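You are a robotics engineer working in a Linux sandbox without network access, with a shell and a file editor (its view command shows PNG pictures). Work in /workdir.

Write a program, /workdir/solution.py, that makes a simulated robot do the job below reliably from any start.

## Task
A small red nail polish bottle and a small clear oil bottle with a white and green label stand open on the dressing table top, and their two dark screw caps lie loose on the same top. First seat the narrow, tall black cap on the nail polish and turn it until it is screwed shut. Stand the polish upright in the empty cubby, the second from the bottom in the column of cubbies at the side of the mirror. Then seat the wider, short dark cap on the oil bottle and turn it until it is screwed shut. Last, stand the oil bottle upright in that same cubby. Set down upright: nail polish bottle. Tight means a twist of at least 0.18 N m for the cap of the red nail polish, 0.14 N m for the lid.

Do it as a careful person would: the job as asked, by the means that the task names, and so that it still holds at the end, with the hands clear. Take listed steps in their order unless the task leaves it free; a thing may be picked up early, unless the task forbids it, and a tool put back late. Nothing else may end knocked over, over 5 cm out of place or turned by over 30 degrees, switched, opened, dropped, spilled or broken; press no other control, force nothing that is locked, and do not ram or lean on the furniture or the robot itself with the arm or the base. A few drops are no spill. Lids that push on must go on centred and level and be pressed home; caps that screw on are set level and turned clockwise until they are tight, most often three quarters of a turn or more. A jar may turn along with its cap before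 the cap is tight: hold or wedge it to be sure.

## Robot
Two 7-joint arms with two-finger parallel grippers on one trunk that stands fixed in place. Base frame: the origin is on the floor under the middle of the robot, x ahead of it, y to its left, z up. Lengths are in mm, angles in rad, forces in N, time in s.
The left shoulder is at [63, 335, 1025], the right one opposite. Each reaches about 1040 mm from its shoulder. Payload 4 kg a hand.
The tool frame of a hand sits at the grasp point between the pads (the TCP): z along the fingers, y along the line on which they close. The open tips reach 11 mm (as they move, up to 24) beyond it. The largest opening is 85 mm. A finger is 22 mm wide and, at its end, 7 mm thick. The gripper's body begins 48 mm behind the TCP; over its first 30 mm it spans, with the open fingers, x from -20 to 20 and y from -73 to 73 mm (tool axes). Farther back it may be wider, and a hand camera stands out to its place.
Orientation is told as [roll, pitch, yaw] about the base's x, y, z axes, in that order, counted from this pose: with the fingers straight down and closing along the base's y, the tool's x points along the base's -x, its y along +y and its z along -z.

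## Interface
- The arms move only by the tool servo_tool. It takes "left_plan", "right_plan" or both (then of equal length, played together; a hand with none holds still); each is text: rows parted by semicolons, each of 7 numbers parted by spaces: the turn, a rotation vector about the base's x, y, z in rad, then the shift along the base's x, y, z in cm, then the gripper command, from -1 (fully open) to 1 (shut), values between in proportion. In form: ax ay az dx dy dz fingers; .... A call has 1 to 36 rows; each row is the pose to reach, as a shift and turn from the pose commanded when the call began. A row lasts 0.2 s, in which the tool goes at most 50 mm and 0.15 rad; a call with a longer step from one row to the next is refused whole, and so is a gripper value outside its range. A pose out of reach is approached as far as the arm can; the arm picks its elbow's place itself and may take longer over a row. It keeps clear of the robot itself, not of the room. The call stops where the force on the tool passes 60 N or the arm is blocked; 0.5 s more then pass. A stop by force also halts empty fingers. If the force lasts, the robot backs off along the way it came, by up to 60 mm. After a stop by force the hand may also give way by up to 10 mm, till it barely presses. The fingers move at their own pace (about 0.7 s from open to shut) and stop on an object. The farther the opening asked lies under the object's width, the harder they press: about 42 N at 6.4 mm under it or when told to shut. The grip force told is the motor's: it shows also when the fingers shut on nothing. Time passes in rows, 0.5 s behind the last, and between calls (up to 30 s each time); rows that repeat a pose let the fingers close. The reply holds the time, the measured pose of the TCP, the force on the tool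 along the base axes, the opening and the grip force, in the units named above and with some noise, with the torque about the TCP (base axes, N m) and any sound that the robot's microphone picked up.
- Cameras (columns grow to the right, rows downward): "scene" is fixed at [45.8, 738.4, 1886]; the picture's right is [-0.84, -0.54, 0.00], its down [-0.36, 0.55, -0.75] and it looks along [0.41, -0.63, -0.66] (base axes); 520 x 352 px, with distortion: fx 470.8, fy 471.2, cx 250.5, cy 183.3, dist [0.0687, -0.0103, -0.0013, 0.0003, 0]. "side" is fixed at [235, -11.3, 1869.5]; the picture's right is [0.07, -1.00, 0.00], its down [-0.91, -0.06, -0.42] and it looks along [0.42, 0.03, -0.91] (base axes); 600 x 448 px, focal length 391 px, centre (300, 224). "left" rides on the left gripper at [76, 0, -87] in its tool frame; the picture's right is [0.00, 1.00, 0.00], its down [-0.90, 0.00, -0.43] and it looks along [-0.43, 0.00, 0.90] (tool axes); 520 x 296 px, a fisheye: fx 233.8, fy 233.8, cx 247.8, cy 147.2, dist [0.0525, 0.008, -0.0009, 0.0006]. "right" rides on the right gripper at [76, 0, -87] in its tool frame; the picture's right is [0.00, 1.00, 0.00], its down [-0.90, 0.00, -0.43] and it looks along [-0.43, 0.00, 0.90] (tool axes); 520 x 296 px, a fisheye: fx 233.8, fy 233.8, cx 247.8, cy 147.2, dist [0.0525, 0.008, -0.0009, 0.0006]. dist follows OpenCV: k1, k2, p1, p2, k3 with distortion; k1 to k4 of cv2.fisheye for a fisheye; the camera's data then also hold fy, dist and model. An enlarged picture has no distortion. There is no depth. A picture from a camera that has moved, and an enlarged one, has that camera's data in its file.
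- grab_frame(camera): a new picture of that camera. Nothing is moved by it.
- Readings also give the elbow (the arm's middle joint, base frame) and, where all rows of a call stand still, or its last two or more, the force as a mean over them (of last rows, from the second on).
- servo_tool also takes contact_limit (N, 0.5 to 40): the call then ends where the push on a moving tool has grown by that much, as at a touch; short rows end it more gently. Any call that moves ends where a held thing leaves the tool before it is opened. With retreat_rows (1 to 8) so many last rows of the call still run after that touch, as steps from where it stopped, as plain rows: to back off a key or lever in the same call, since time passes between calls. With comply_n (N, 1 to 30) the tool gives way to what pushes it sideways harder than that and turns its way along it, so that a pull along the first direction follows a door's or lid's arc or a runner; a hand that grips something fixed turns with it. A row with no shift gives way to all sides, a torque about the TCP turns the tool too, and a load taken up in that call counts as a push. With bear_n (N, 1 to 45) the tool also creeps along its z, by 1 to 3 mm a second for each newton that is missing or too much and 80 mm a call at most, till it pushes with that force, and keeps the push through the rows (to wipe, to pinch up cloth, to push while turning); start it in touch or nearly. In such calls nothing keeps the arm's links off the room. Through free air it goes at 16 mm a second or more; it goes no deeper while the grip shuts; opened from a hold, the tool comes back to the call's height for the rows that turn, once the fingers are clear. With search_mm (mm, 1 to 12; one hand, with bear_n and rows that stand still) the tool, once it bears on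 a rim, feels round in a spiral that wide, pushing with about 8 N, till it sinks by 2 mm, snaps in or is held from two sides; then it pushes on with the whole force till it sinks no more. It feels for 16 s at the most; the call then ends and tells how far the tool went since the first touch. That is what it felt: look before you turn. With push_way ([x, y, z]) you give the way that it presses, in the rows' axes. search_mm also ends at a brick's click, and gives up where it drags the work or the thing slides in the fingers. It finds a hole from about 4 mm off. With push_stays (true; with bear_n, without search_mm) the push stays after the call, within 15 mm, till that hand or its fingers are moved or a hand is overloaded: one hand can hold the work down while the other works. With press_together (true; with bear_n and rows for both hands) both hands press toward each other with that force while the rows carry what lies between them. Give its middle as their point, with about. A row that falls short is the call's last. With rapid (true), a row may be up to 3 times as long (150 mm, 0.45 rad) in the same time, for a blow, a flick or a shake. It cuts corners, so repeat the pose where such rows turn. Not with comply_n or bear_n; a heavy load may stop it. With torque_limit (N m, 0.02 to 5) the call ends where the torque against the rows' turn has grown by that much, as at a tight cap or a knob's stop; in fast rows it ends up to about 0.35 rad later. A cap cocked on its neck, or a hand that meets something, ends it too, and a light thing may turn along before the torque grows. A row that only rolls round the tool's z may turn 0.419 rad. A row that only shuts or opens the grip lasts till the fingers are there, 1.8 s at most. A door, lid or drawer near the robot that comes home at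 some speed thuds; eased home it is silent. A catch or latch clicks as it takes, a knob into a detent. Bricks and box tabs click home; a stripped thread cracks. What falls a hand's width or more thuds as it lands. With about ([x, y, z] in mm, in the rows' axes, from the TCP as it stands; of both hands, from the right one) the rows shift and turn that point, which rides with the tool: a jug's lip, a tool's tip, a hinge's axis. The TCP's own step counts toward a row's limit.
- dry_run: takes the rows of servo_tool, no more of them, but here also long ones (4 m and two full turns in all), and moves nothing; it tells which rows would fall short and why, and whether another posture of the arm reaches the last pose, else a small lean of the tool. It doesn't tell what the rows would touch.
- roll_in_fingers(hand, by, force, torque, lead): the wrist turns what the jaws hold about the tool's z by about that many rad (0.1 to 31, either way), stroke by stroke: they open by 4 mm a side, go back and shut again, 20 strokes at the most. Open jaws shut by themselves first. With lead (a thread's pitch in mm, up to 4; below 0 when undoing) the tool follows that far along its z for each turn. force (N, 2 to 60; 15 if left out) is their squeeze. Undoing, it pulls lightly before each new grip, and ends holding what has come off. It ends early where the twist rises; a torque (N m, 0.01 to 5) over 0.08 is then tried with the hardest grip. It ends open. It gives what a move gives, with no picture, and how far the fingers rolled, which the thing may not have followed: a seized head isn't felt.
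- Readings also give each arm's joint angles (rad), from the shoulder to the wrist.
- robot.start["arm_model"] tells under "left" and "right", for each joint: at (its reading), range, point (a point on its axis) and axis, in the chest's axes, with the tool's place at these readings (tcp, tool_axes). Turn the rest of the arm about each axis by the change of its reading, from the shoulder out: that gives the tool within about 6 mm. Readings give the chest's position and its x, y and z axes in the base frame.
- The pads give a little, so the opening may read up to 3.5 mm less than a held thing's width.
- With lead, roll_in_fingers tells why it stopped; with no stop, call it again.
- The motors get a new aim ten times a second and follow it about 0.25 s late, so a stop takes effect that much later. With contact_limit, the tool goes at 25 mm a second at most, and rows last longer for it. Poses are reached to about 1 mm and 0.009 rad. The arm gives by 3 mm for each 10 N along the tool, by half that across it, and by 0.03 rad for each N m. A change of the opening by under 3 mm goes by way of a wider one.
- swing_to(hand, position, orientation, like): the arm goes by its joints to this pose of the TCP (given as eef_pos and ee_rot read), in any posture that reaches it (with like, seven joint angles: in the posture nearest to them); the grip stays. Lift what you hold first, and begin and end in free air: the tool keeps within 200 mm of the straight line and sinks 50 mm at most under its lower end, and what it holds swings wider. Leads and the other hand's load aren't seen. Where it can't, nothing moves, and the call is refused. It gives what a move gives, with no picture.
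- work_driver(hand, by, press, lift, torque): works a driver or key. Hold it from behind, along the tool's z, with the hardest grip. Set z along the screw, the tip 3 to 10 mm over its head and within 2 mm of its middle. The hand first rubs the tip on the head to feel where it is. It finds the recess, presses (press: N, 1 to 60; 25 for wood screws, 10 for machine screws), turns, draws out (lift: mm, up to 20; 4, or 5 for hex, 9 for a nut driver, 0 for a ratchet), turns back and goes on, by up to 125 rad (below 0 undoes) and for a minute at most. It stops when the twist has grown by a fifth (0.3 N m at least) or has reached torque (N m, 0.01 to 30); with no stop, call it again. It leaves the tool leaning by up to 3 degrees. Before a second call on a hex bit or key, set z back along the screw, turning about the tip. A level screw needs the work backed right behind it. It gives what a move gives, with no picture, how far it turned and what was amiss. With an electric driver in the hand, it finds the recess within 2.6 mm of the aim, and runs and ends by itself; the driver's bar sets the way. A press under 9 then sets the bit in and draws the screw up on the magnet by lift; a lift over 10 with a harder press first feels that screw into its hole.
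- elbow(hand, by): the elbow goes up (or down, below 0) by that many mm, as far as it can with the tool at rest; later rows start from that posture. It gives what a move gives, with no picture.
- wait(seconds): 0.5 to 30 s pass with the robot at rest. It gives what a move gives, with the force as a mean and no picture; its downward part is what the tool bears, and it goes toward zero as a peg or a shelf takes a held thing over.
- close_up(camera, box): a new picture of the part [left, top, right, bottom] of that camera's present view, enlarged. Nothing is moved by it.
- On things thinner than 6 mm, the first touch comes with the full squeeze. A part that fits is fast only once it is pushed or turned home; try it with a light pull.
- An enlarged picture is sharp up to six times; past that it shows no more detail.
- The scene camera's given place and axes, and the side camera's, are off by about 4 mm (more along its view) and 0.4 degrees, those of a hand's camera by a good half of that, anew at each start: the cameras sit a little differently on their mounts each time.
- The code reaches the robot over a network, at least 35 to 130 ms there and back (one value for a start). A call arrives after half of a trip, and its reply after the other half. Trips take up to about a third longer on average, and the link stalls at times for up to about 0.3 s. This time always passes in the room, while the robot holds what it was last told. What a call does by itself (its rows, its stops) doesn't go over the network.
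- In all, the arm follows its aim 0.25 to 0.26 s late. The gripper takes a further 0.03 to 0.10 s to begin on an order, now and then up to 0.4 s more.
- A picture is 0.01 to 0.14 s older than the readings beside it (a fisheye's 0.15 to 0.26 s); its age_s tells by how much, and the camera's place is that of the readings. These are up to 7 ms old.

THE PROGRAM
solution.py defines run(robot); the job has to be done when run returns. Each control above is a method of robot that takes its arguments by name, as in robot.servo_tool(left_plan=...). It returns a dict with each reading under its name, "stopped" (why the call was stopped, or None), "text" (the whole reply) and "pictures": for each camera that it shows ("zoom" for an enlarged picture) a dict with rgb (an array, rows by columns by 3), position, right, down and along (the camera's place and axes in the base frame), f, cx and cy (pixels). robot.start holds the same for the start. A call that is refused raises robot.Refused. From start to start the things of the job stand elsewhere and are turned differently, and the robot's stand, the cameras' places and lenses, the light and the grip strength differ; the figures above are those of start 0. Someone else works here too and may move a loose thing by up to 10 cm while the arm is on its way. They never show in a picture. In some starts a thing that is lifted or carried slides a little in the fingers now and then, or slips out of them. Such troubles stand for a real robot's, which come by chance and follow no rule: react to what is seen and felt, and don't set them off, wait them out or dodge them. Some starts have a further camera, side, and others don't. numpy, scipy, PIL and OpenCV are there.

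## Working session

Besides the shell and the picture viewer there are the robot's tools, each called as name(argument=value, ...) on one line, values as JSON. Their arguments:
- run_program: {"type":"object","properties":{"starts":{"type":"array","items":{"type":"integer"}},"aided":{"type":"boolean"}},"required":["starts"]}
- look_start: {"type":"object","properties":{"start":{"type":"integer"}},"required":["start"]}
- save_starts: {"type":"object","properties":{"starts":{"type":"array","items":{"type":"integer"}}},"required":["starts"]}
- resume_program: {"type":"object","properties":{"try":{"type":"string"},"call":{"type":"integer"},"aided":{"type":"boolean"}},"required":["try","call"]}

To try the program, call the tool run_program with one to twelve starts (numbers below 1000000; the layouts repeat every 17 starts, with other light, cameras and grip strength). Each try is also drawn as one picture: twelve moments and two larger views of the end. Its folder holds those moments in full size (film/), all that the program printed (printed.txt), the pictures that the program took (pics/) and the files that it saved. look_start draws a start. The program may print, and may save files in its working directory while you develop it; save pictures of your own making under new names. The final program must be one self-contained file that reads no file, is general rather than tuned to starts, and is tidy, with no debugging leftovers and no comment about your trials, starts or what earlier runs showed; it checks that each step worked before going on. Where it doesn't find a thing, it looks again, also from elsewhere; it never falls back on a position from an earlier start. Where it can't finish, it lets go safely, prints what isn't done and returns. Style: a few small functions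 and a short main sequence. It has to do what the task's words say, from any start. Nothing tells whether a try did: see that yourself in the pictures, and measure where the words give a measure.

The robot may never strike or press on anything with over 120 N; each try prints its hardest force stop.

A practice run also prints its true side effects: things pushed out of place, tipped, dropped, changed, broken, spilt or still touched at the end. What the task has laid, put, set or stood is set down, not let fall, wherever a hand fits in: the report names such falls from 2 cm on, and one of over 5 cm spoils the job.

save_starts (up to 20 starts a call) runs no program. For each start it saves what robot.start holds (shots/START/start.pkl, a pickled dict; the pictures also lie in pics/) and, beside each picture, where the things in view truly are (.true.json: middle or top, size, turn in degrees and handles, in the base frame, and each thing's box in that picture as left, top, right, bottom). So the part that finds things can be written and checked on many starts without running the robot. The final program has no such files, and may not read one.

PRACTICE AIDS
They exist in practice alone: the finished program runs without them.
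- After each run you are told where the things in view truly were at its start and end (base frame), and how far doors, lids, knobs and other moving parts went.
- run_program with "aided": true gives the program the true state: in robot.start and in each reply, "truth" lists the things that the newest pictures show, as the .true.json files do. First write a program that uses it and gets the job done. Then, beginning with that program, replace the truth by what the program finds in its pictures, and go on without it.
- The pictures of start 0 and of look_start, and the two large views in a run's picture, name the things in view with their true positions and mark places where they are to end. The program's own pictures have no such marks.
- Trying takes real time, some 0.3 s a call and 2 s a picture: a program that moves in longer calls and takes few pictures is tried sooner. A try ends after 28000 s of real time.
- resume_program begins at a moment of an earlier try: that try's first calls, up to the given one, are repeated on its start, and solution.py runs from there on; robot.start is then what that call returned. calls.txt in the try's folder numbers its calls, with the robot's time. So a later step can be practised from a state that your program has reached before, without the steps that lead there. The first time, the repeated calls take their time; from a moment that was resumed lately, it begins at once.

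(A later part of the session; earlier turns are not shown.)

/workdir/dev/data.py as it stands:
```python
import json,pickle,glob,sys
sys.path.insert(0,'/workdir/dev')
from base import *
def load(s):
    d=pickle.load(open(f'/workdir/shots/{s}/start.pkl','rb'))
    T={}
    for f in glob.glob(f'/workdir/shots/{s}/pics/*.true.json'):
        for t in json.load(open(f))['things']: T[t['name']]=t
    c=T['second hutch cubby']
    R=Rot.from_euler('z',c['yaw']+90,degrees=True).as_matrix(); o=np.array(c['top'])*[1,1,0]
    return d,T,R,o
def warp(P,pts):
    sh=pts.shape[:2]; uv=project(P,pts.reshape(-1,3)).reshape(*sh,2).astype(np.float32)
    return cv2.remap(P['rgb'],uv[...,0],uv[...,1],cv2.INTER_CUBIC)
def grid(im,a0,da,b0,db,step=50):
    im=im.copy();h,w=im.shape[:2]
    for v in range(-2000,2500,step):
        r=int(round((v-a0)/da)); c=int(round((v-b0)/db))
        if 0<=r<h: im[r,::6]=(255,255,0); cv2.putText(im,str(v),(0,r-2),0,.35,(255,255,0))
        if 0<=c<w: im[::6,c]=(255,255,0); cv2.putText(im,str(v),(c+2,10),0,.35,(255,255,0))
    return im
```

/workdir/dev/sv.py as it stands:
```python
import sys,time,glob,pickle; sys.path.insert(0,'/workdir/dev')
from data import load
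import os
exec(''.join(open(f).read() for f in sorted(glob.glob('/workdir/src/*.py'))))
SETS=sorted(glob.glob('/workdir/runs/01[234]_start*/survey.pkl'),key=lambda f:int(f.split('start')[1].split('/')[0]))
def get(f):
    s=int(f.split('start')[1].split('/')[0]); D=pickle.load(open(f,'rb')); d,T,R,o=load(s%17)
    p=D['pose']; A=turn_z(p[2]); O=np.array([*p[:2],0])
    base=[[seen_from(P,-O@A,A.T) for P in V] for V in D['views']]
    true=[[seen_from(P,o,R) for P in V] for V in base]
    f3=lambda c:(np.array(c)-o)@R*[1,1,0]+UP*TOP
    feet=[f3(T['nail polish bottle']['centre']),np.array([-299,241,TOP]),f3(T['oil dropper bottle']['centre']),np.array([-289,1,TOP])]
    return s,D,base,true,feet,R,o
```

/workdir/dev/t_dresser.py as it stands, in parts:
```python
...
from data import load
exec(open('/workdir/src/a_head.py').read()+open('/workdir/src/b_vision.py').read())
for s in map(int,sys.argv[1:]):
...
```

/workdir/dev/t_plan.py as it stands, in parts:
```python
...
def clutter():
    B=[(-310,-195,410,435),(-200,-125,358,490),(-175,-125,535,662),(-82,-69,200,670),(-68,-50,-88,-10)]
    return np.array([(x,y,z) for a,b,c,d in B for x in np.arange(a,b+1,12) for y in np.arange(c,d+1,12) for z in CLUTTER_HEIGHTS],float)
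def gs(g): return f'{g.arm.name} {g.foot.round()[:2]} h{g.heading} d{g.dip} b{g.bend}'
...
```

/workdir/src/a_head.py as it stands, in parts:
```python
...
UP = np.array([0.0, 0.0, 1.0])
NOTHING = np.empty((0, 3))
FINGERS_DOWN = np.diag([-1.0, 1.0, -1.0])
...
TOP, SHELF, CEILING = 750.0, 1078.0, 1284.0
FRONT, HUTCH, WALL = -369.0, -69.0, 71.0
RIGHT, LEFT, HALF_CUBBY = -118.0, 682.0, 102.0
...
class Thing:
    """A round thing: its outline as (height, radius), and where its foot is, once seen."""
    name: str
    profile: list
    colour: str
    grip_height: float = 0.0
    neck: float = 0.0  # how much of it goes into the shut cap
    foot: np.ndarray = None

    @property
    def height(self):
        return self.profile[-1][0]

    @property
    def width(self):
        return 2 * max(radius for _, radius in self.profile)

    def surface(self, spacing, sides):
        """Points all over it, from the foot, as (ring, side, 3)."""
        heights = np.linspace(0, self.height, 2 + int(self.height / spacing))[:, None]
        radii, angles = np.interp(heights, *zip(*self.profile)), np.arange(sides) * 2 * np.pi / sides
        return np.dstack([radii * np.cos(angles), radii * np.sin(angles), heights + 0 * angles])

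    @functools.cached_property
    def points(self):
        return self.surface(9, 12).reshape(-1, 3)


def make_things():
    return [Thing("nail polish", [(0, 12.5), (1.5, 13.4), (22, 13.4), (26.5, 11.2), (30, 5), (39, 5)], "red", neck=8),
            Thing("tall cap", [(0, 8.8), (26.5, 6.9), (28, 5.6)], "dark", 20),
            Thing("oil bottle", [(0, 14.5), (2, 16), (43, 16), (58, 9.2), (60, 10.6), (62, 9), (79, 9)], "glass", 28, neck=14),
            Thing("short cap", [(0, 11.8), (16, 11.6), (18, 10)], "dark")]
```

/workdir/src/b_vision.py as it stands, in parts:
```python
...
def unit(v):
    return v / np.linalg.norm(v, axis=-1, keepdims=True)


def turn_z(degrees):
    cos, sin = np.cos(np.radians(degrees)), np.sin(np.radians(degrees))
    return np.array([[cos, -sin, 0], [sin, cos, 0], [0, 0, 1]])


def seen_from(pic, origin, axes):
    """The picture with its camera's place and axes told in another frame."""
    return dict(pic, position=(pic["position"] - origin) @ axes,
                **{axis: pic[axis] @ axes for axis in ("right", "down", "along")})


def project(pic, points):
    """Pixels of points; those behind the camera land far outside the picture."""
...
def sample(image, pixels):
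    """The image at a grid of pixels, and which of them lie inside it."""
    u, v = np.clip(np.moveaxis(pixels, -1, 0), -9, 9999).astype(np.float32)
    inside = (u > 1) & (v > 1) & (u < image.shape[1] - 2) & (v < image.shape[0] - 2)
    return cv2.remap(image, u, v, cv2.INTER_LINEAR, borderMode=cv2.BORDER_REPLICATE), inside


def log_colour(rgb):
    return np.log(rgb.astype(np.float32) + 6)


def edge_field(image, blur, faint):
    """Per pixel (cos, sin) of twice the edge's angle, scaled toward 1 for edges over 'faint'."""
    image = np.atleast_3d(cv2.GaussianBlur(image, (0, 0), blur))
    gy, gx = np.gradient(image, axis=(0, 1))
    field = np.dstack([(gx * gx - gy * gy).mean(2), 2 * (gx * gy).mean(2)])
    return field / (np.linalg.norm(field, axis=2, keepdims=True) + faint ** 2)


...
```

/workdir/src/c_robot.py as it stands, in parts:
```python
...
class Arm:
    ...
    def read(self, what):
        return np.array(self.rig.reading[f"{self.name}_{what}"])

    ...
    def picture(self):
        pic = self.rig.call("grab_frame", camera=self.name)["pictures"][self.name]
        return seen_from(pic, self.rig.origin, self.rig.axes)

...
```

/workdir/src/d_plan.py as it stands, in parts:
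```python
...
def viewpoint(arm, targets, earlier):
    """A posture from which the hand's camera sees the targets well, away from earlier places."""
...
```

View /tmp/m.png

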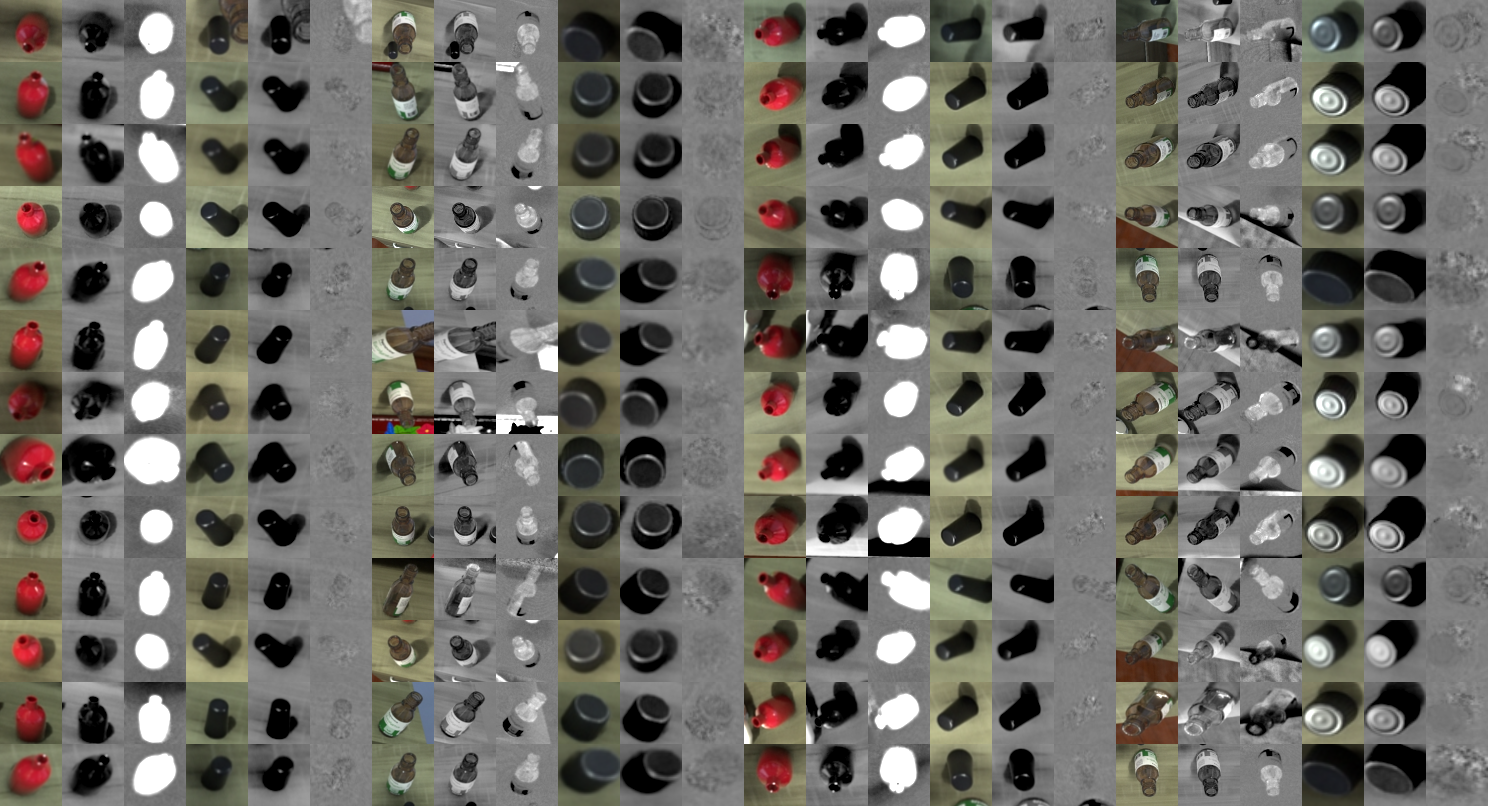

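```bash
cd /workdir; cat > src/b_vision2.py <<'E'


# ---------------------------------------------------------------- finding the things

def outline(thing, lean):
    """Points on the outline of a thing that is seen along x, 'lean' mm ahead for each mm down."""
    rings = thing.surface(0.7, 72)
    points, flat = rings.reshape(-1, 3), np.array([[1, 0], [0, 1], [lean, 0]])
    outside = (cdist(points @ flat, (rings[:, 0] * UP) @ flat) - rings[:, 0, 0]).min(1)
    points = points[np.argsort(-outside)[:(outside > -0.05).sum()]]
    cells = np.round(points @ flat / [np.hypot(1, lean), 1] / (thing.height + thing.width) * 24)
    return points[np.unique(cells, axis=0, return_index=True)[1]]


def match(pic, thing, feet, blur):
    """For each foot: how well the thing would fit the picture there, and how much of it is in view."""
    rays = feet + UP * thing.height / 2 - pic["position"]
    scale = pic["f"] / np.median(np.linalg.norm(rays, axis=1))
    points = outline(thing, np.median(np.hypot(*rays.T[:2]) / np.maximum(-rays[:, 2], 10)))
    ahead = unit(rays * [1, 1, 0])
    frames = np.stack([ahead, np.cross(UP, ahead), UP + 0 * ahead], 1)
    pixels = project(pic, feet[:, None] + points @ frames)
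    ways = unit(project(pic, feet[:, None] + points @ turn_z(1).T @ frames) - pixels + 1e-9)
    dx, dy = ways[..., 0], ways[..., 1]
    colour = log_colour(pic["rgb"])
    edges, inside = sample(edge_field(colour @ TINTS, blur * scale, FAINT / (blur * scale)), pixels)
    tint = cv2.GaussianBlur(colour @ np.float32(thing.tint), (0, 0), scale)
    outward = np.dstack([-dy, dx]) * 2.5 * scale
    contrast = np.clip(sample(tint, pixels - outward)[0] - sample(tint, pixels + outward)[0], -1, 1)
    fit = edges[..., 0] * (dy * dy - dx * dx) - edges[..., 1] * 2 * dx * dy
    return np.array([(fit * inside).mean(1), (contrast * inside).mean(1), inside.mean(1)])
E
python3 - <<'E'
h=open('/workdir/src/a_head.py').read()
h=h.replace('''    colour: str
''','''    tint: tuple  # the change of log red, green and blue that sets it off from the wood
''').replace('"red", neck','(2, -2, 0), neck').replace('"dark", 20','(-4, 0, 1.5), 20').replace('"glass", 28','(8, -10, 2), 28').replace('(18, 10)], "dark")','(18, 10)], (-4, 0, 1.5))')
h=h.replace('NOTHING =','TINTS = np.float32([[0.3, 3, 0], [0.4, -3, -2], [0.3, 0, 2]])  # brightness, redness, blueness\nFAINT = 0.05\nNOTHING =',1)
open('/workdir/src/a_head.py','w').write(h)
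E
cat > /tmp/t4.py <<'E'
import sys; sys.path.insert(0,'/workdir/dev')
from sv import *
things=make_things()
y,x=np.mgrid[RIGHT:LEFT:3.,FRONT:HUTCH+20:3.]; G=np.dstack([x,y,0*x+TOP]).reshape(-1,3)
OUT={}
for f in SETS:
    s,D,base,true,feet,R,o=get(f); t0=time.time(); line=''
    M=np.zeros((2,4,3,len(G)),np.float32)
    for vi,V in enumerate(true):
        for P in V[1:]:
            ins=sample(P['rgb'],project(P,G.reshape(*x.shape,3)))[1].ravel()
            for k,t in enumerate(things):
                M[vi,k][:,ins]+=match(P,t,G[ins],1.4)
    OUT[s]=(M[:,:,:2]/np.maximum(M[:,:,2:],1),feet)
pickle.dump((G,x.shape,OUT),open('/tmp/maps.pkl','wb'))
E
cat > /tmp/t6.py <<'E'
import pickle,numpy as np,cv2,sys
G,sh,OUT=pickle.load(open('/tmp/maps.pkl','rb'))
for w in (0,0.3,0.5,0.7):
  print('w',w); Rr=[]
  for s,(M,feet) in OUT.items():
    S=M[:,:,0]*(1-w)+M[:,:,1]*w; row=[]
    for k in range(4):
        near=np.linalg.norm(G-feet[k],axis=1)<14
        D=[cv2.dilate(S[v,k].reshape(sh),np.ones((3,3))).ravel() for v in (0,1)]; D.append((D[0]+D[1])/2)
        row.append([(d[near].max(),d[~near].max()) for d in D])
    Rr.append(row)
  Rr=np.array(Rr)
  for k in range(4):
    a=Rr[:,k,:2].reshape(-1,2); b=Rr[:,k,2]
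    print('  ',k,'single: true',np.sort(a[:,0])[:3].round(2),'false',np.sort(a[:,1])[-3:].round(2),'margin',np.sort(a[:,0]-a[:,1])[:3].round(2),'| both: true',np.sort(b[:,0])[:3].round(2),'false',np.sort(b[:,1])[-3:].round(2),'margin',np.sort(b[:,0]-b[:,1])[:3].round(2))
E
timeout 550 python3 -u /tmp/t4.py; python3 /tmp/t6.py
```

```text
w 0
   0 single: true [0.76 0.78 0.79] false [0.73 0.73 0.84] margin [0.04 0.08 0.15] | both: true [0.82 0.83 0.83] false [0.53 0.53 0.53] margin [0.3  0.32 0.33]
   1 single: true [0.57 0.57 0.58] false [0.7  0.7  0.71] margin [-0.06 -0.02 -0.01] | both: true [0.7  0.71 0.72] false [0.67 0.67 0.67] margin [0.07 0.08 0.12]
   2 single: true [0.5  0.51 0.52] false [0.63 0.64 0.64] margin [-0.09 -0.06 -0.05] | both: true [0.52 0.55 0.56] false [0.49 0.5  0.5 ] margin [0.1  0.1  0.11]
   3 single: true [0.56 0.59 0.59] false [0.9  0.9  0.92] margin [-0.22 -0.2  -0.2 ] | both: true [0.63 0.64 0.67] false [0.8  0.82 0.83] margin [-0.2  -0.12 -0.11]
w 0.3
   0 single: true [0.77 0.8  0.8 ] false [0.73 0.74 0.88] margin [0.02 0.08 0.14] | both: true [0.83 0.84 0.84] false [0.56 0.56 0.57] margin [0.27 0.3  0.31]
   1 single: true [0.67 0.67 0.69] false [0.72 0.74 0.75] margin [0.04 0.12 0.13] | both: true [0.76 0.78 0.78] false [0.58 0.59 0.59] margin [0.19 0.24 0.25]
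   2 single: true [0.3  0.31 0.32] false [0.61 0.61 0.61] margin [-0.19 -0.14 -0.1 ] | both: true [0.39 0.42 0.43] false [0.45 0.47 0.47] margin [0.05 0.05 0.07]
   3 single: true [0.57 0.59 0.61] false [0.67 0.67 0.69] margin [0.   0.04 0.05] | both: true [0.63 0.68 0.69] false [0.56 0.56 0.57] margin [0.11 0.16 0.16]
w 0.5
   0 single: true [0.79 0.8  0.8 ] false [0.75 0.76 0.91] margin [0.   0.07 0.13] | both: true [0.84 0.84 0.85] false [0.58 0.6  0.62] margin [0.24 0.25 0.29]
   1 single: true [0.74 0.74 0.76] false [0.79 0.79 0.81] margin [0.04 0.11 0.12] | both: true [0.78 0.83 0.83] false [0.59 0.6  0.6 ] margin [0.26 0.26 0.26]
   2 single: true [0.17 0.19 0.21] false [0.63 0.63 0.65] margin [-0.24 -0.22 -0.21] | both: true [0.3  0.31 0.36] false [0.49 0.49 0.49] margin [-0.08 -0.08 -0.07]
   3 single: true [0.51 0.59 0.6 ] false [0.7  0.74 0.75] margin [-0.07 -0.05  0.  ] | both: true [0.61 0.69 0.71] false [0.62 0.62 0.62] margin [0.02 0.09 0.13]
w 0.7
   0 single: true [0.8  0.8  0.81] false [0.76 0.8  0.94] margin [0.   0.05 0.11] | both: true [0.84 0.86 0.86] false [0.64 0.65 0.69] margin [0.19 0.22 0.23]
   1 single: true [0.81 0.81 0.82] false [0.85 0.87 0.88] margin [0.05 0.07 0.08] | both: true [0.82 0.88 0.89] false [0.65 0.66 0.67] margin [0.24 0.25 0.25]
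   2 single: true [0.14 0.15 0.16] false [0.74 0.74 0.75] margin [-0.36 -0.34 -0.33] | both: true [0.24 0.28 0.33] false [0.58 0.58 0.6 ] margin [-0.24 -0.2  -0.18]
   3 single: true [0.59 0.59 0.63] false [0.74 0.81 0.83] margin [-0.11 -0.08 -0.03] | both: true [0.64 0.71 0.71] false [0.67 0.68 0.69] margin [-0.02  0.04  0.08]
```

```bash
cd /workdir; cat > /tmp/t7.py <<'E'
import pickle,numpy as np,cv2,sys
G,sh,OUT=pickle.load(open('/tmp/maps.pkl','rb'))
w=.2
for s,(M,feet) in OUT.items():
    S=M[:,:,0]*(1-w)+M[:,:,1]*w; line=''
    for k in range(4):
        near=np.linalg.norm(G-feet[k],axis=1)<14
        D=[cv2.dilate(S[v,k].reshape(sh),np.ones((3,3))).ravel() for v in (0,1)]; d=(D[0]+D[1])/2
        i=np.argmax(S[:,k].sum(0)*near); j=np.argmax(d*~near)
        who=[m for m in range(4) if np.linalg.norm(G[j]-feet[m])<25]
        line+='| %.2f %s %.2f %s '%(d[near].max(),(G[i]-feet[k])[:2].round().astype(int),d[j],who or G[j,:2].astype(int))
    print(s,line)
E
python3 /tmp/t7.py
```

```text
0 | 0.88 [0 2] 0.37 [-63 218] | 0.76 [2 1] 0.46 [3] | 0.54 [-1  1] 0.35 [-66 209] | 0.68 [1 1] 0.45 [1] 
1 | 0.86 [2 3] 0.38 [-54 314] | 0.90 [2 1] 0.56 [-54 521] | 0.62 [4 4] 0.31 [2] | 0.77 [4 1] 0.50 [1] 
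2 | 0.90 [-3 -2] 0.44 [-69 221] | 0.84 [-1 -2] 0.46 [3] | 0.58 [-4 -1] 0.40 [-66 266] | 0.71 [-2 -2] 0.47 [1] 
3 | 0.89 [1 2] 0.52 [0] | 0.85 [ 2 -2] 0.48 [3] | 0.57 [ 1 -4] 0.35 [2] | 0.77 [ 4 -5] 0.48 [1] 
4 | 0.83 [0 0] 0.50 [-69 206] | 0.84 [ 2 -2] 0.47 [-57 281] | 0.55 [ 1 -1] 0.47 [-69 209] | 0.73 [ 1 -2] 0.48 [1] 
5 | 0.86 [ 2 -1] 0.44 [0] | 0.75 [2 1] 0.60 [-54 515] | 0.57 [ 4 -3] 0.29 [0] | 0.69 [1 1] 0.50 [1] 
6 | 0.90 [3 0] 0.39 [-69 209] | 0.92 [2 1] 0.62 [-54 512] | 0.59 [3 2] 0.37 [2] | 0.67 [1 1] 0.50 [1] 
7 | 0.88 [ 0 -1] 0.42 [-63 206] | 0.78 [-1  1] 0.42 [-57 515] | 0.50 [0 0] 0.39 [-69 305] | 0.75 [ 4 -5] 0.42 [0] 
8 | 0.87 [ 1 -1] 0.49 [-54 314] | 0.83 [-1  1] 0.61 [-54 518] | 0.58 [0 1] 0.35 [-54 218] | 0.72 [1 1] 0.54 [1] 
9 | 0.88 [-3  3] 0.45 [-54 314] | 0.84 [-4  4] 0.58 [-60 518] | 0.53 [-8  2] 0.39 [-69 215] | 0.79 [-2  1] 0.48 [1] 
10 | 0.84 [-2  1] 0.40 [-60 323] | 0.87 [-1  1] 0.60 [-57 518] | 0.44 [-1  2] 0.28 [-63 317] | 0.75 [1 1] 0.47 [1] 
11 | 0.83 [ 2 -1] 0.43 [-63 209] | 0.89 [ 2 -2] 0.59 [-54 515] | 0.66 [ 3 -3] 0.36 [2] | 0.84 [ 4 -5] 0.52 [3] 
12 | 0.83 [ 2 -5] 0.56 [-66 206] | 0.84 [ 2 -2] 0.48 [3] | 0.55 [-1 -4] 0.38 [-66 206] | 0.77 [ 1 -5] 0.48 [1] 
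13 | 0.84 [3 0] 0.46 [0] | 0.79 [ 2 -2] 0.51 [3] | 0.62 [ 4 -2] 0.48 [-66 209] | 0.75 [ 4 -2] 0.51 [1] 
14 | 0.86 [-1  1] 0.49 [-69 209] | 0.82 [-1 -2] 0.46 [3] | 0.54 [ 0 -3] 0.39 [-66 266] | 0.69 [ 1 -2] 0.45 [1] 
15 | 0.87 [ 3 -3] 0.45 [0] | 0.88 [ 2 -2] 0.52 [-54 512] | 0.61 [ 3 -2] 0.30 [0] | 0.84 [ 4 -5] 0.50 [1] 
16 | 0.86 [ 1 -1] 0.50 [-69 212] | 0.85 [-1  1] 0.48 [3] | 0.62 [-1  1] 0.44 [-69 215] | 0.75 [ 1 -2] 0.48 [1] 
17 | 0.91 [ 0 -4] 0.42 [-60 212] | 0.75 [-1 -2] 0.47 [-57 515] | 0.48 [-1 -2] 0.33 [-69 212] | 0.75 [-2 -2] 0.48 [0] 
18 | 0.86 [2 0] 0.38 [-63 209] | 0.77 [2 1] 0.52 [-57 509] | 0.55 [4 1] 0.28 [-57 386] | 0.75 [-2  4] 0.50 [1] 
21 | 0.84 [0 3] 0.50 [-69 215] | 0.85 [-1  4] 0.47 [3] | 0.54 [-2  2] 0.43 [-69 215] | 0.72 [1 1] 0.46 [0] 
23 | 0.87 [0 6] 0.44 [0] | 0.88 [2 7] 0.46 [3] | 0.48 [0 5] 0.34 [-150  554] | 0.65 [1 4] 0.49 [1] 
24 | 0.88 [ 3 -1] 0.35 [-60 386] | 0.78 [ 2 -2] 0.57 [-54 515] | 0.56 [0 0] 0.36 [0] | 0.76 [ 4 -2] 0.45 [1] 
27 | 0.91 [1 1] 0.42 [0] | 0.85 [-1  1] 0.50 [-54 521] | 0.49 [-1  2] 0.34 [-69 209] | 0.75 [-2  1] 0.47 [1] 
42 | 0.85 [ 1 -1] 0.49 [-60 314] | 0.84 [-1  1] 0.57 [-57 515] | 0.59 [0 1] 0.33 [-60 227] | 0.80 [-2  1] 0.52 [1] 
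59 | 0.86 [ 1 -1] 0.53 [-54 311] | 0.78 [-1  1] 0.59 [-54 518] | 0.61 [3 1] 0.34 [-54 311] | 0.79 [ 1 -2] 0.53 [1] 
76 | 0.87 [ 4 -4] 0.55 [0] | 0.83 [ 2 -2] 0.60 [-54 515] | 0.57 [ 0 -2] 0.36 [-54 398] | 0.78 [ 4 -5] 0.54 [1] 
```

```bash
cd /workdir; cat > dev/fine.py <<'E'
import sys; sys.path.insert(0,'/workdir/dev')
from sv import *
def ov(P,t,foot,size=380):
    ray=foot+UP*t.height/2-P['position']; a=unit(ray*[1,1,0]); F=np.array([a,np.cross(UP,a),UP])
    px=project(P,foot+outline(t,np.hypot(*ray[:2])/-ray[2])@F)
    im=(255*(P['rgb']/255.)**.55).astype(np.uint8); c=px.mean(0); r=np.ptp(px,axis=0).max()*.65
    k=size/(2*r); im=cv2.warpAffine(im,np.array([[k,0,size/2-k*c[0]],[0,k,size/2-k*c[1]]]),(size,size),flags=cv2.INTER_CUBIC)
    for u,v in (px-c)*k+size/2: cv2.circle(im,(int(round(u)),int(round(v))),1,(0,255,255),-1)
    return im
def fine(P,t,foot,reach=12):
    for r,st,b in ((reach,1.5,1.0),(2.5,.25,.35)):
        y,x=np.mgrid[-r:r+.01:st,-r:r+.01:st]; G=foot+np.dstack([x,y,0*x]).reshape(-1,3)
        m=match(P,t,G,b); s=m[0]*.8+m[1]*.2; i=s.argmax(); foot=G[i]
    return foot,m[:,i]
if __name__=='__main__':
  th=make_things(); ims=[]
  for f,k,s,b in [('004_start7/s_polish',0,7,0),('004_start7/s_pcap',1,7,0),('004_start7/s_oil',2,7,0),('004_start7/s_ocap',3,7,0),('005_start11/h_pre',0,11,0),('005_start11/c_pre',1,11,0),('002_start0/r0_oil',2,0,0),('002_start0/r0_oilcap',3,0,0)]:
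    P,L=pickle.load(open(f'/workdir/runs/{f}.pkl','rb')); d,T,R,o=load(s); P=seen_from(P,o,R)
    f3=lambda c:(np.array(c)-o)@R*[1,1,0]+UP*TOP
    feet=[f3(T['nail polish bottle']['centre']),np.array([-299,241,TOP]),f3(T['oil dropper bottle']['centre']),np.array([-289,1,TOP])]
    ft,m=fine(P,th[k],feet[k]); print(f,(ft-feet[k]).round(1),m.round(2)); ims.append(ov(P,th[k],ft))
  cv2.imwrite('/tmp/m.png',np.vstack([np.hstack(ims[:4]),np.hstack(ims[4:])])[...,::-1])
E
python3 dev/fine.py
```

```text
004_start7/s_polish [12.5 -3.8  0. ] [0.59 0.98 1.  ]
004_start7/s_pcap [8.8 1.  0. ] [0.77 1.   1.  ]
004_start7/s_oil [ 4.2 -2.8  0. ] [0.57 0.72 1.  ]
004_start7/s_ocap [ 6.2 -5.8  0. ] [0.87 1.   1.  ]
005_start11/h_pre [2.8 0.8 0. ] [0.8  0.98 1.  ]
005_start11/c_pre [-2.  -0.5  0. ] [0.7 1.  1. ]
002_start0/r0_oil [2.2 1.5 0. ] [0.58 0.36 1.  ]
002_start0/r0_oilcap [ 1.5 -0.8  0. ] [0.76 0.97 1.  ]
```

View /tmp/m.png

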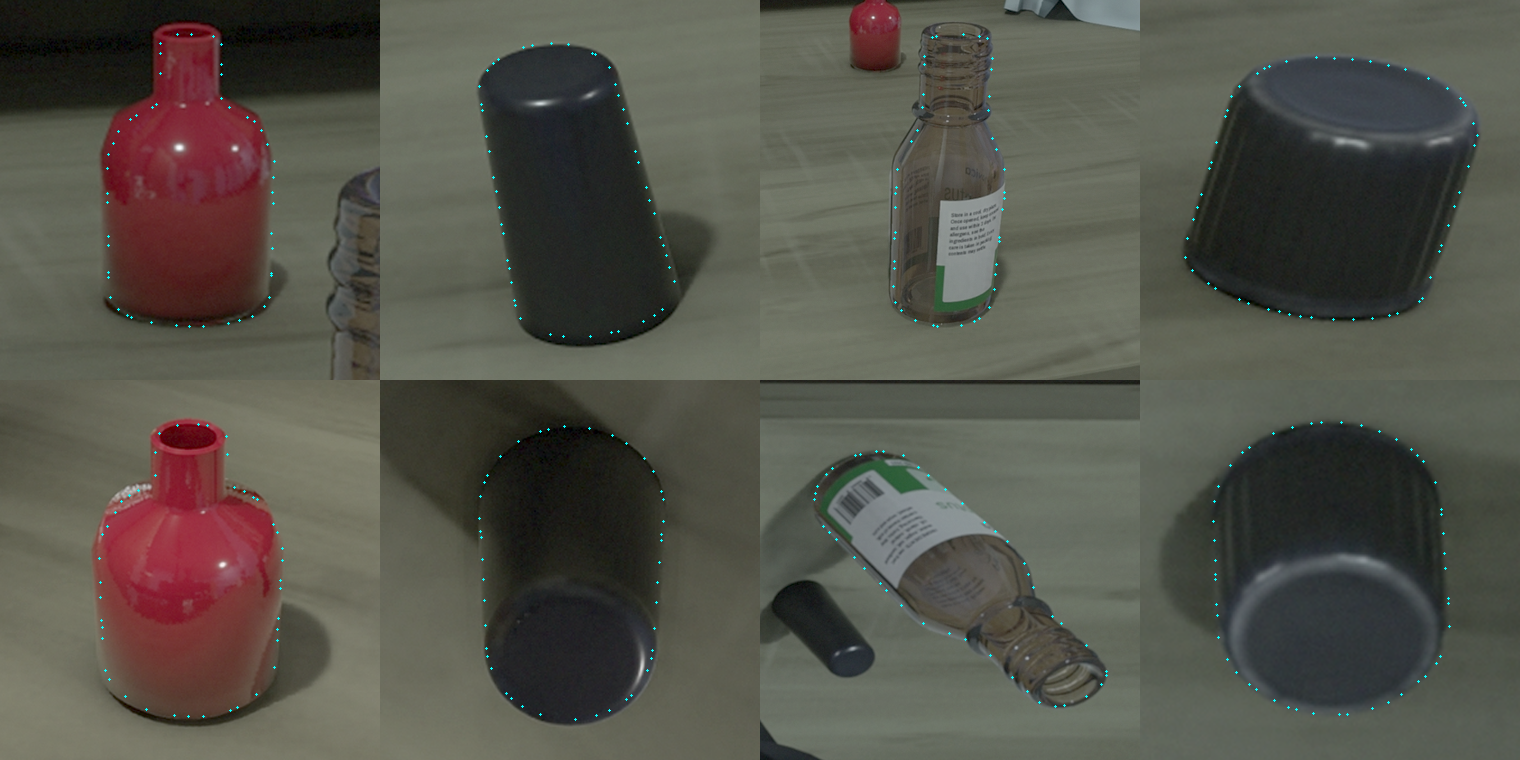

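```bash
cd /workdir; cat > /tmp/t8.py <<'E'
import sys; sys.path.insert(0,'/workdir/dev')
from sv import *
def table_grid(step,inset=0):
    y,x=np.mgrid[RIGHT+inset:LEFT-inset:step,FRONT+inset:HUTCH+20:step]
    return np.dstack([x,y,0*x+TOP])
def find_clutter(pics,things):
    cells=table_grid(8.0,10); cells=np.concatenate([cells+UP*h for h in (4,14,26,38,50)])
    seen=bare=False
    for pic in pics:
        cam=pic['position']
        onto=lambda p:cam+(p-cam)*((cam[2]-TOP)/(cam[2]-p[...,2:]))
        behind=onto(cells)
        tints,inside=sample(cv2.blur(log_colour(pic['rgb'])@TINTS,(3,3)),project(pic,cells))
        inside&=(behind[...,0]>FRONT+8)&(behind[...,1]>RIGHT+8)&(behind[...,1]<LEFT-8)
        own=onto(np.vstack([t.foot+t.points for t in things]))
        hidden=KDTree(own).query(behind)[0]<11
        off=tints-np.median(tints[inside],axis=0)
        wood=(off[...,0]<0.6)&(abs(off[...,1])<0.35)&(abs(off[...,2])<0.45)
        seen=seen|inside&~hidden; bare=bare|inside&wood
    return cells[seen&~bare]
ims=[]
for f in SETS:
    s,D,base,true,feet,R,o=get(f); th=make_things()
    for t,ft in zip(th,feet): t.foot=ft
    C=find_clutter([P for V in true for P in V[1:]],th)
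    G=table_grid(2.2)[::-1,::-1].swapaxes(0,1); im=sample(true[0][0]['rgb'],project(true[0][0],G))[0].copy()
    for x,y,z in C[np.argsort(C[:,2])]:
        cv2.circle(im,(int((G[0,0,1]-y)/2.2),int((G[0,0,0]-x)/2.2)),1,(255,int((z-TOP)*5),0),-1)
    cv2.putText(im,f'{s} {len(C)}',(2,140),0,.5,(255,255,255)); ims.append(im)
ims+=[0*im]*2
cv2.imwrite('/tmp/m.png',np.vstack([np.hstack(ims[i:i+4]) for i in range(0,28,4)])[...,::-1])
E
timeout 550 python3 -u /tmp/t8.py
```

```text
(no output)
```

View /tmp/m.png

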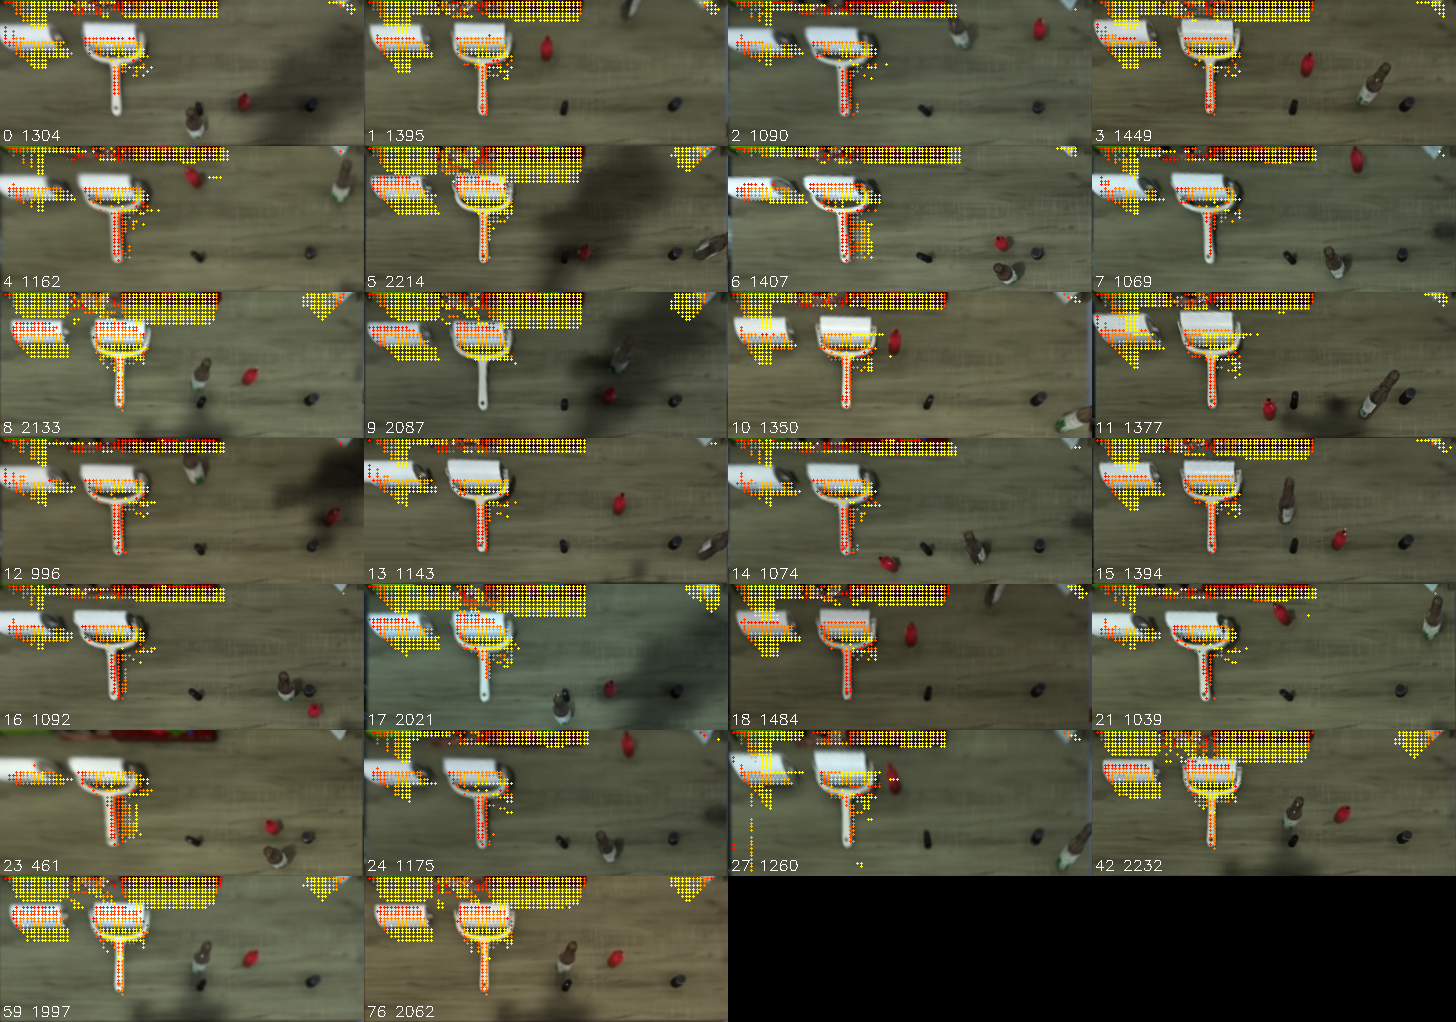

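```bash
cd /workdir; cat > src/b_vision2.py <<'E'


# ---------------------------------------------------------------- finding the things

def outline(thing, lean):
    """Points on the outline and top rim of a thing seen along x, 'lean' mm ahead for each mm down."""
    rings = thing.surface(0.7, 72)
    points, flat = rings.reshape(-1, 3), np.array([[1, 0], [0, 1], [lean, 0]])
    outside = (cdist(points @ flat, (rings[:, 0] * UP) @ flat) - rings[:, 0, 0]).min(1)
    points = np.vstack([points[np.argsort(-outside)[:(outside > -0.05).sum()]], rings[-1]])
    cells = np.round(points @ flat / [np.hypot(1, lean), 1] / (thing.height + thing.width) * 30)
    return points[np.unique(cells, axis=0, return_index=True)[1]]


def match(pic, thing, feet, blur):
    """For each foot: how well the thing would fit the picture there, and how much of it is in view."""
    rays = feet + UP * thing.height / 2 - pic["position"]
    scale = pic["f"] / np.median(np.linalg.norm(rays, axis=1))
    points = outline(thing, np.median(np.hypot(*rays.T[:2]) / np.maximum(-rays[:, 2], 10)))
    ahead = unit(rays * [1, 1, 0])
    frames = np.stack([ahead, np.cross(UP, ahead), UP + 0 * ahead], 1)
    pixels = project(pic, feet[:, None] + points @ frames)
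    dx, dy = np.moveaxis(unit(project(pic, feet[:, None] + points @ turn_z(1).T @ frames) - pixels + 1e-9), -1, 0)
    colour = log_colour(pic["rgb"])
    edges, inside = sample(edge_field(colour @ TINTS, blur * scale, 0.05 / (blur * scale)), pixels)
    tint, outward = cv2.GaussianBlur(colour @ np.float32(thing.tint), (0, 0), scale), np.dstack([-dy, dx]) * 2.5 * scale
    contrast = np.clip(sample(tint, pixels - outward)[0] - sample(tint, pixels + outward)[0], -1, 1)
    fit = 0.8 * (edges[..., 0] * (dy * dy - dx * dx) - edges[..., 1] * 2 * dx * dy) + 0.2 * contrast
    return np.array([(fit * inside).mean(1), inside.mean(1)])


def fit_thing(pic, thing, reach):
    """The foot, within 'reach' of where it was, at which the thing fits the picture best, and how well."""
    foot = thing.foot
    for half, step, blur in ((reach, 2.0, 1.1), (3, 0.2, 0.45)):
        y, x = np.mgrid[-half:half + step:step, -half:half + step:step]
        feet = foot + np.column_stack([x.ravel(), y.ravel(), 0 * x.ravel()])
        fits = match(pic, thing, feet, blur)[0]
        foot = feet[fits.argmax()]
    return fits.max(), foot


def table_grid(step):
    y, x = np.mgrid[RIGHT + 8:LEFT - 8:step, FRONT + 8:HUTCH + 15:step]
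    return np.dstack([x, y, 0 * x + TOP])


def table_fits(pics, thing, grid):
    """How well the thing fits all over the table, in the pictures of one viewpoint."""
    sums = np.zeros((2,) + grid.shape[:2])
    for pic in pics:
        inside = sample(pic["rgb"], project(pic, grid))[1]
        if inside.any():
            sums[:, inside] += match(pic, thing, grid[inside], 1.4)
    return cv2.dilate(sums[0] / np.maximum(sums[1], 1), np.ones((3, 3))) * 0.9 + sums[0] / np.maximum(sums[1], 1) * 0.1


def find_clutter(pics, things):
    """Points over the table that look like neither wood nor one of the things in any picture."""
    levels = np.array([table_grid(8.0) + UP * height for height in (10, 22, 34, 46)])
    cells, seen, bare = np.concatenate(levels), False, False
    for pic in pics:
        def onto_table(points, camera=pic["position"]):
            return camera + (points - camera) * (camera[2] - TOP) / (camera[2] - points[..., 2:])

        pixels, behind = project(pic, cells), onto_table(cells)
        tints, inside = sample(log_colour(cv2.blur(pic["rgb"], (3, 3))) @ TINTS, pixels)
        around = sample(log_colour(cv2.medianBlur(pic["rgb"], 91)) @ TINTS, pixels)[0]
        inside &= (behind[..., 0] > FRONT + 8) & (behind[..., 1] > RIGHT + 8) & (behind[..., 1] < LEFT - 8)
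        wood = tints[inside & (behind[..., 0] < HUTCH - 50)]
        if len(wood) < 500:
            continue
        off = tints - np.median(wood, axis=0)
        own = onto_table(np.vstack([thing.foot + thing.points for thing in things if thing.foot is not None] + [-UP]))
        seen = seen | inside & (KDTree(own).query(behind)[0] > 11)
        bare = bare | inside & ((np.maximum(off, tints - around)[..., 0] < 0.5)
                                & (abs(off[..., 1]) < 0.35) & (abs(off[..., 2]) < 0.45))
    return levels[np.logical_and.accumulate((seen & ~bare).reshape(levels.shape[:3]))]
E
sed -i '/^FAINT/d;/^CLUTTER_HEIGHTS/d' src/a_head.py; sed -i 's/for z in CLUTTER_HEIGHTS/for z in (755,775,795)/' dev/t_plan.py
python3 - <<'E'
s=open('/tmp/t8.py').read()
s=s[:s.index('def table_grid')]+s[s.index('ims=[]'):]
s=s.replace("    C=find_clutter(","""    G=table_grid(3.); line=''
    for t in th:
        S=np.mean([table_fits(V[1:],t,G) for V in true],0); near=np.linalg.norm(G-t.foot,axis=2)<14
        far=np.all([np.linalg.norm(G-u.foot,axis=2)>20 for u in th],0)
        line+='| %.2f %.2f %.2f '%(S[near].max(),S[~near].max(),S[far].max())
    print(s,line)
    C=find_clutter(""")
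open('/tmp/t8.py','w').write(s)
E
timeout 550 python3 -u /tmp/t8.py; mkdir -p dev/keep; cp /tmp/t8.py dev/keep/t_survey.py
```

```text
0 | 0.84 0.35 0.35 | 0.71 0.37 0.26 | 0.50 0.30 0.30 | 0.66 0.41 0.31 
1 | 0.82 0.36 0.36 | 0.73 0.41 0.34 | 0.58 0.30 0.24 | 0.67 0.39 0.31 
2 | 0.79 0.40 0.40 | 0.76 0.40 0.40 | 0.50 0.40 0.40 | 0.64 0.40 0.37 
3 | 0.78 0.45 0.30 | 0.78 0.39 0.29 | 0.56 0.28 0.24 | 0.68 0.49 0.29 
4 | 0.78 0.44 0.44 | 0.75 0.39 0.39 | 0.55 0.45 0.45 | 0.64 0.43 0.37 
5 | 0.77 0.34 0.34 | 0.68 0.40 0.40 | 0.59 0.29 0.23 | 0.65 0.39 0.30 
6 | 0.82 0.34 0.34 | 0.77 0.40 0.36 | 0.56 0.29 0.29 | 0.63 0.42 0.36 
7 | 0.81 0.42 0.42 | 0.65 0.39 0.39 | 0.48 0.38 0.38 | 0.64 0.38 0.32 
8 | 0.77 0.47 0.47 | 0.75 0.44 0.44 | 0.50 0.30 0.30 | 0.73 0.42 0.33 
9 | 0.79 0.36 0.36 | 0.73 0.45 0.45 | 0.51 0.37 0.37 | 0.70 0.45 0.29 
10 | 0.86 0.40 0.40 | 0.77 0.52 0.52 | 0.46 0.27 0.27 | 0.66 0.41 0.37 
11 | 0.85 0.38 0.38 | 0.80 0.35 0.30 | 0.59 0.34 0.23 | 0.68 0.44 0.33 
12 | 0.79 0.46 0.46 | 0.75 0.38 0.30 | 0.45 0.39 0.39 | 0.69 0.39 0.39 
13 | 0.79 0.44 0.44 | 0.73 0.41 0.41 | 0.58 0.46 0.46 | 0.71 0.44 0.40 
14 | 0.77 0.49 0.49 | 0.69 0.41 0.41 | 0.52 0.37 0.37 | 0.64 0.38 0.38 
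15 | 0.85 0.42 0.35 | 0.82 0.39 0.27 | 0.59 0.28 0.25 | 0.74 0.41 0.29 
16 | 0.78 0.44 0.44 | 0.80 0.40 0.36 | 0.59 0.44 0.44 | 0.61 0.39 0.37 
17 | 0.81 0.36 0.36 | 0.73 0.38 0.36 | 0.48 0.34 0.34 | 0.69 0.44 0.31 
18 | 0.78 0.39 0.39 | 0.71 0.34 0.33 | 0.51 0.28 0.24 | 0.61 0.40 0.30 
21 | 0.79 0.46 0.46 | 0.72 0.40 0.32 | 0.49 0.43 0.43 | 0.62 0.40 0.34 
23 | 0.82 0.43 0.28 | 0.79 0.38 0.34 | 0.48 0.33 0.33 | 0.61 0.43 0.32 
24 | 0.82 0.33 0.33 | 0.67 0.33 0.31 | 0.50 0.35 0.30 | 0.69 0.39 0.36 
27 | 0.81 0.37 0.37 | 0.71 0.38 0.38 | 0.45 0.28 0.28 | 0.68 0.37 0.33 
42 | 0.77 0.47 0.47 | 0.75 0.43 0.43 | 0.52 0.35 0.35 | 0.72 0.43 0.36 
59 | 0.78 0.45 0.45 | 0.75 0.43 0.43 | 0.51 0.31 0.31 | 0.66 0.42 0.32 
76 | 0.80 0.45 0.41 | 0.73 0.40 0.40 | 0.52 0.32 0.32 | 0.68 0.40 0.34 
```

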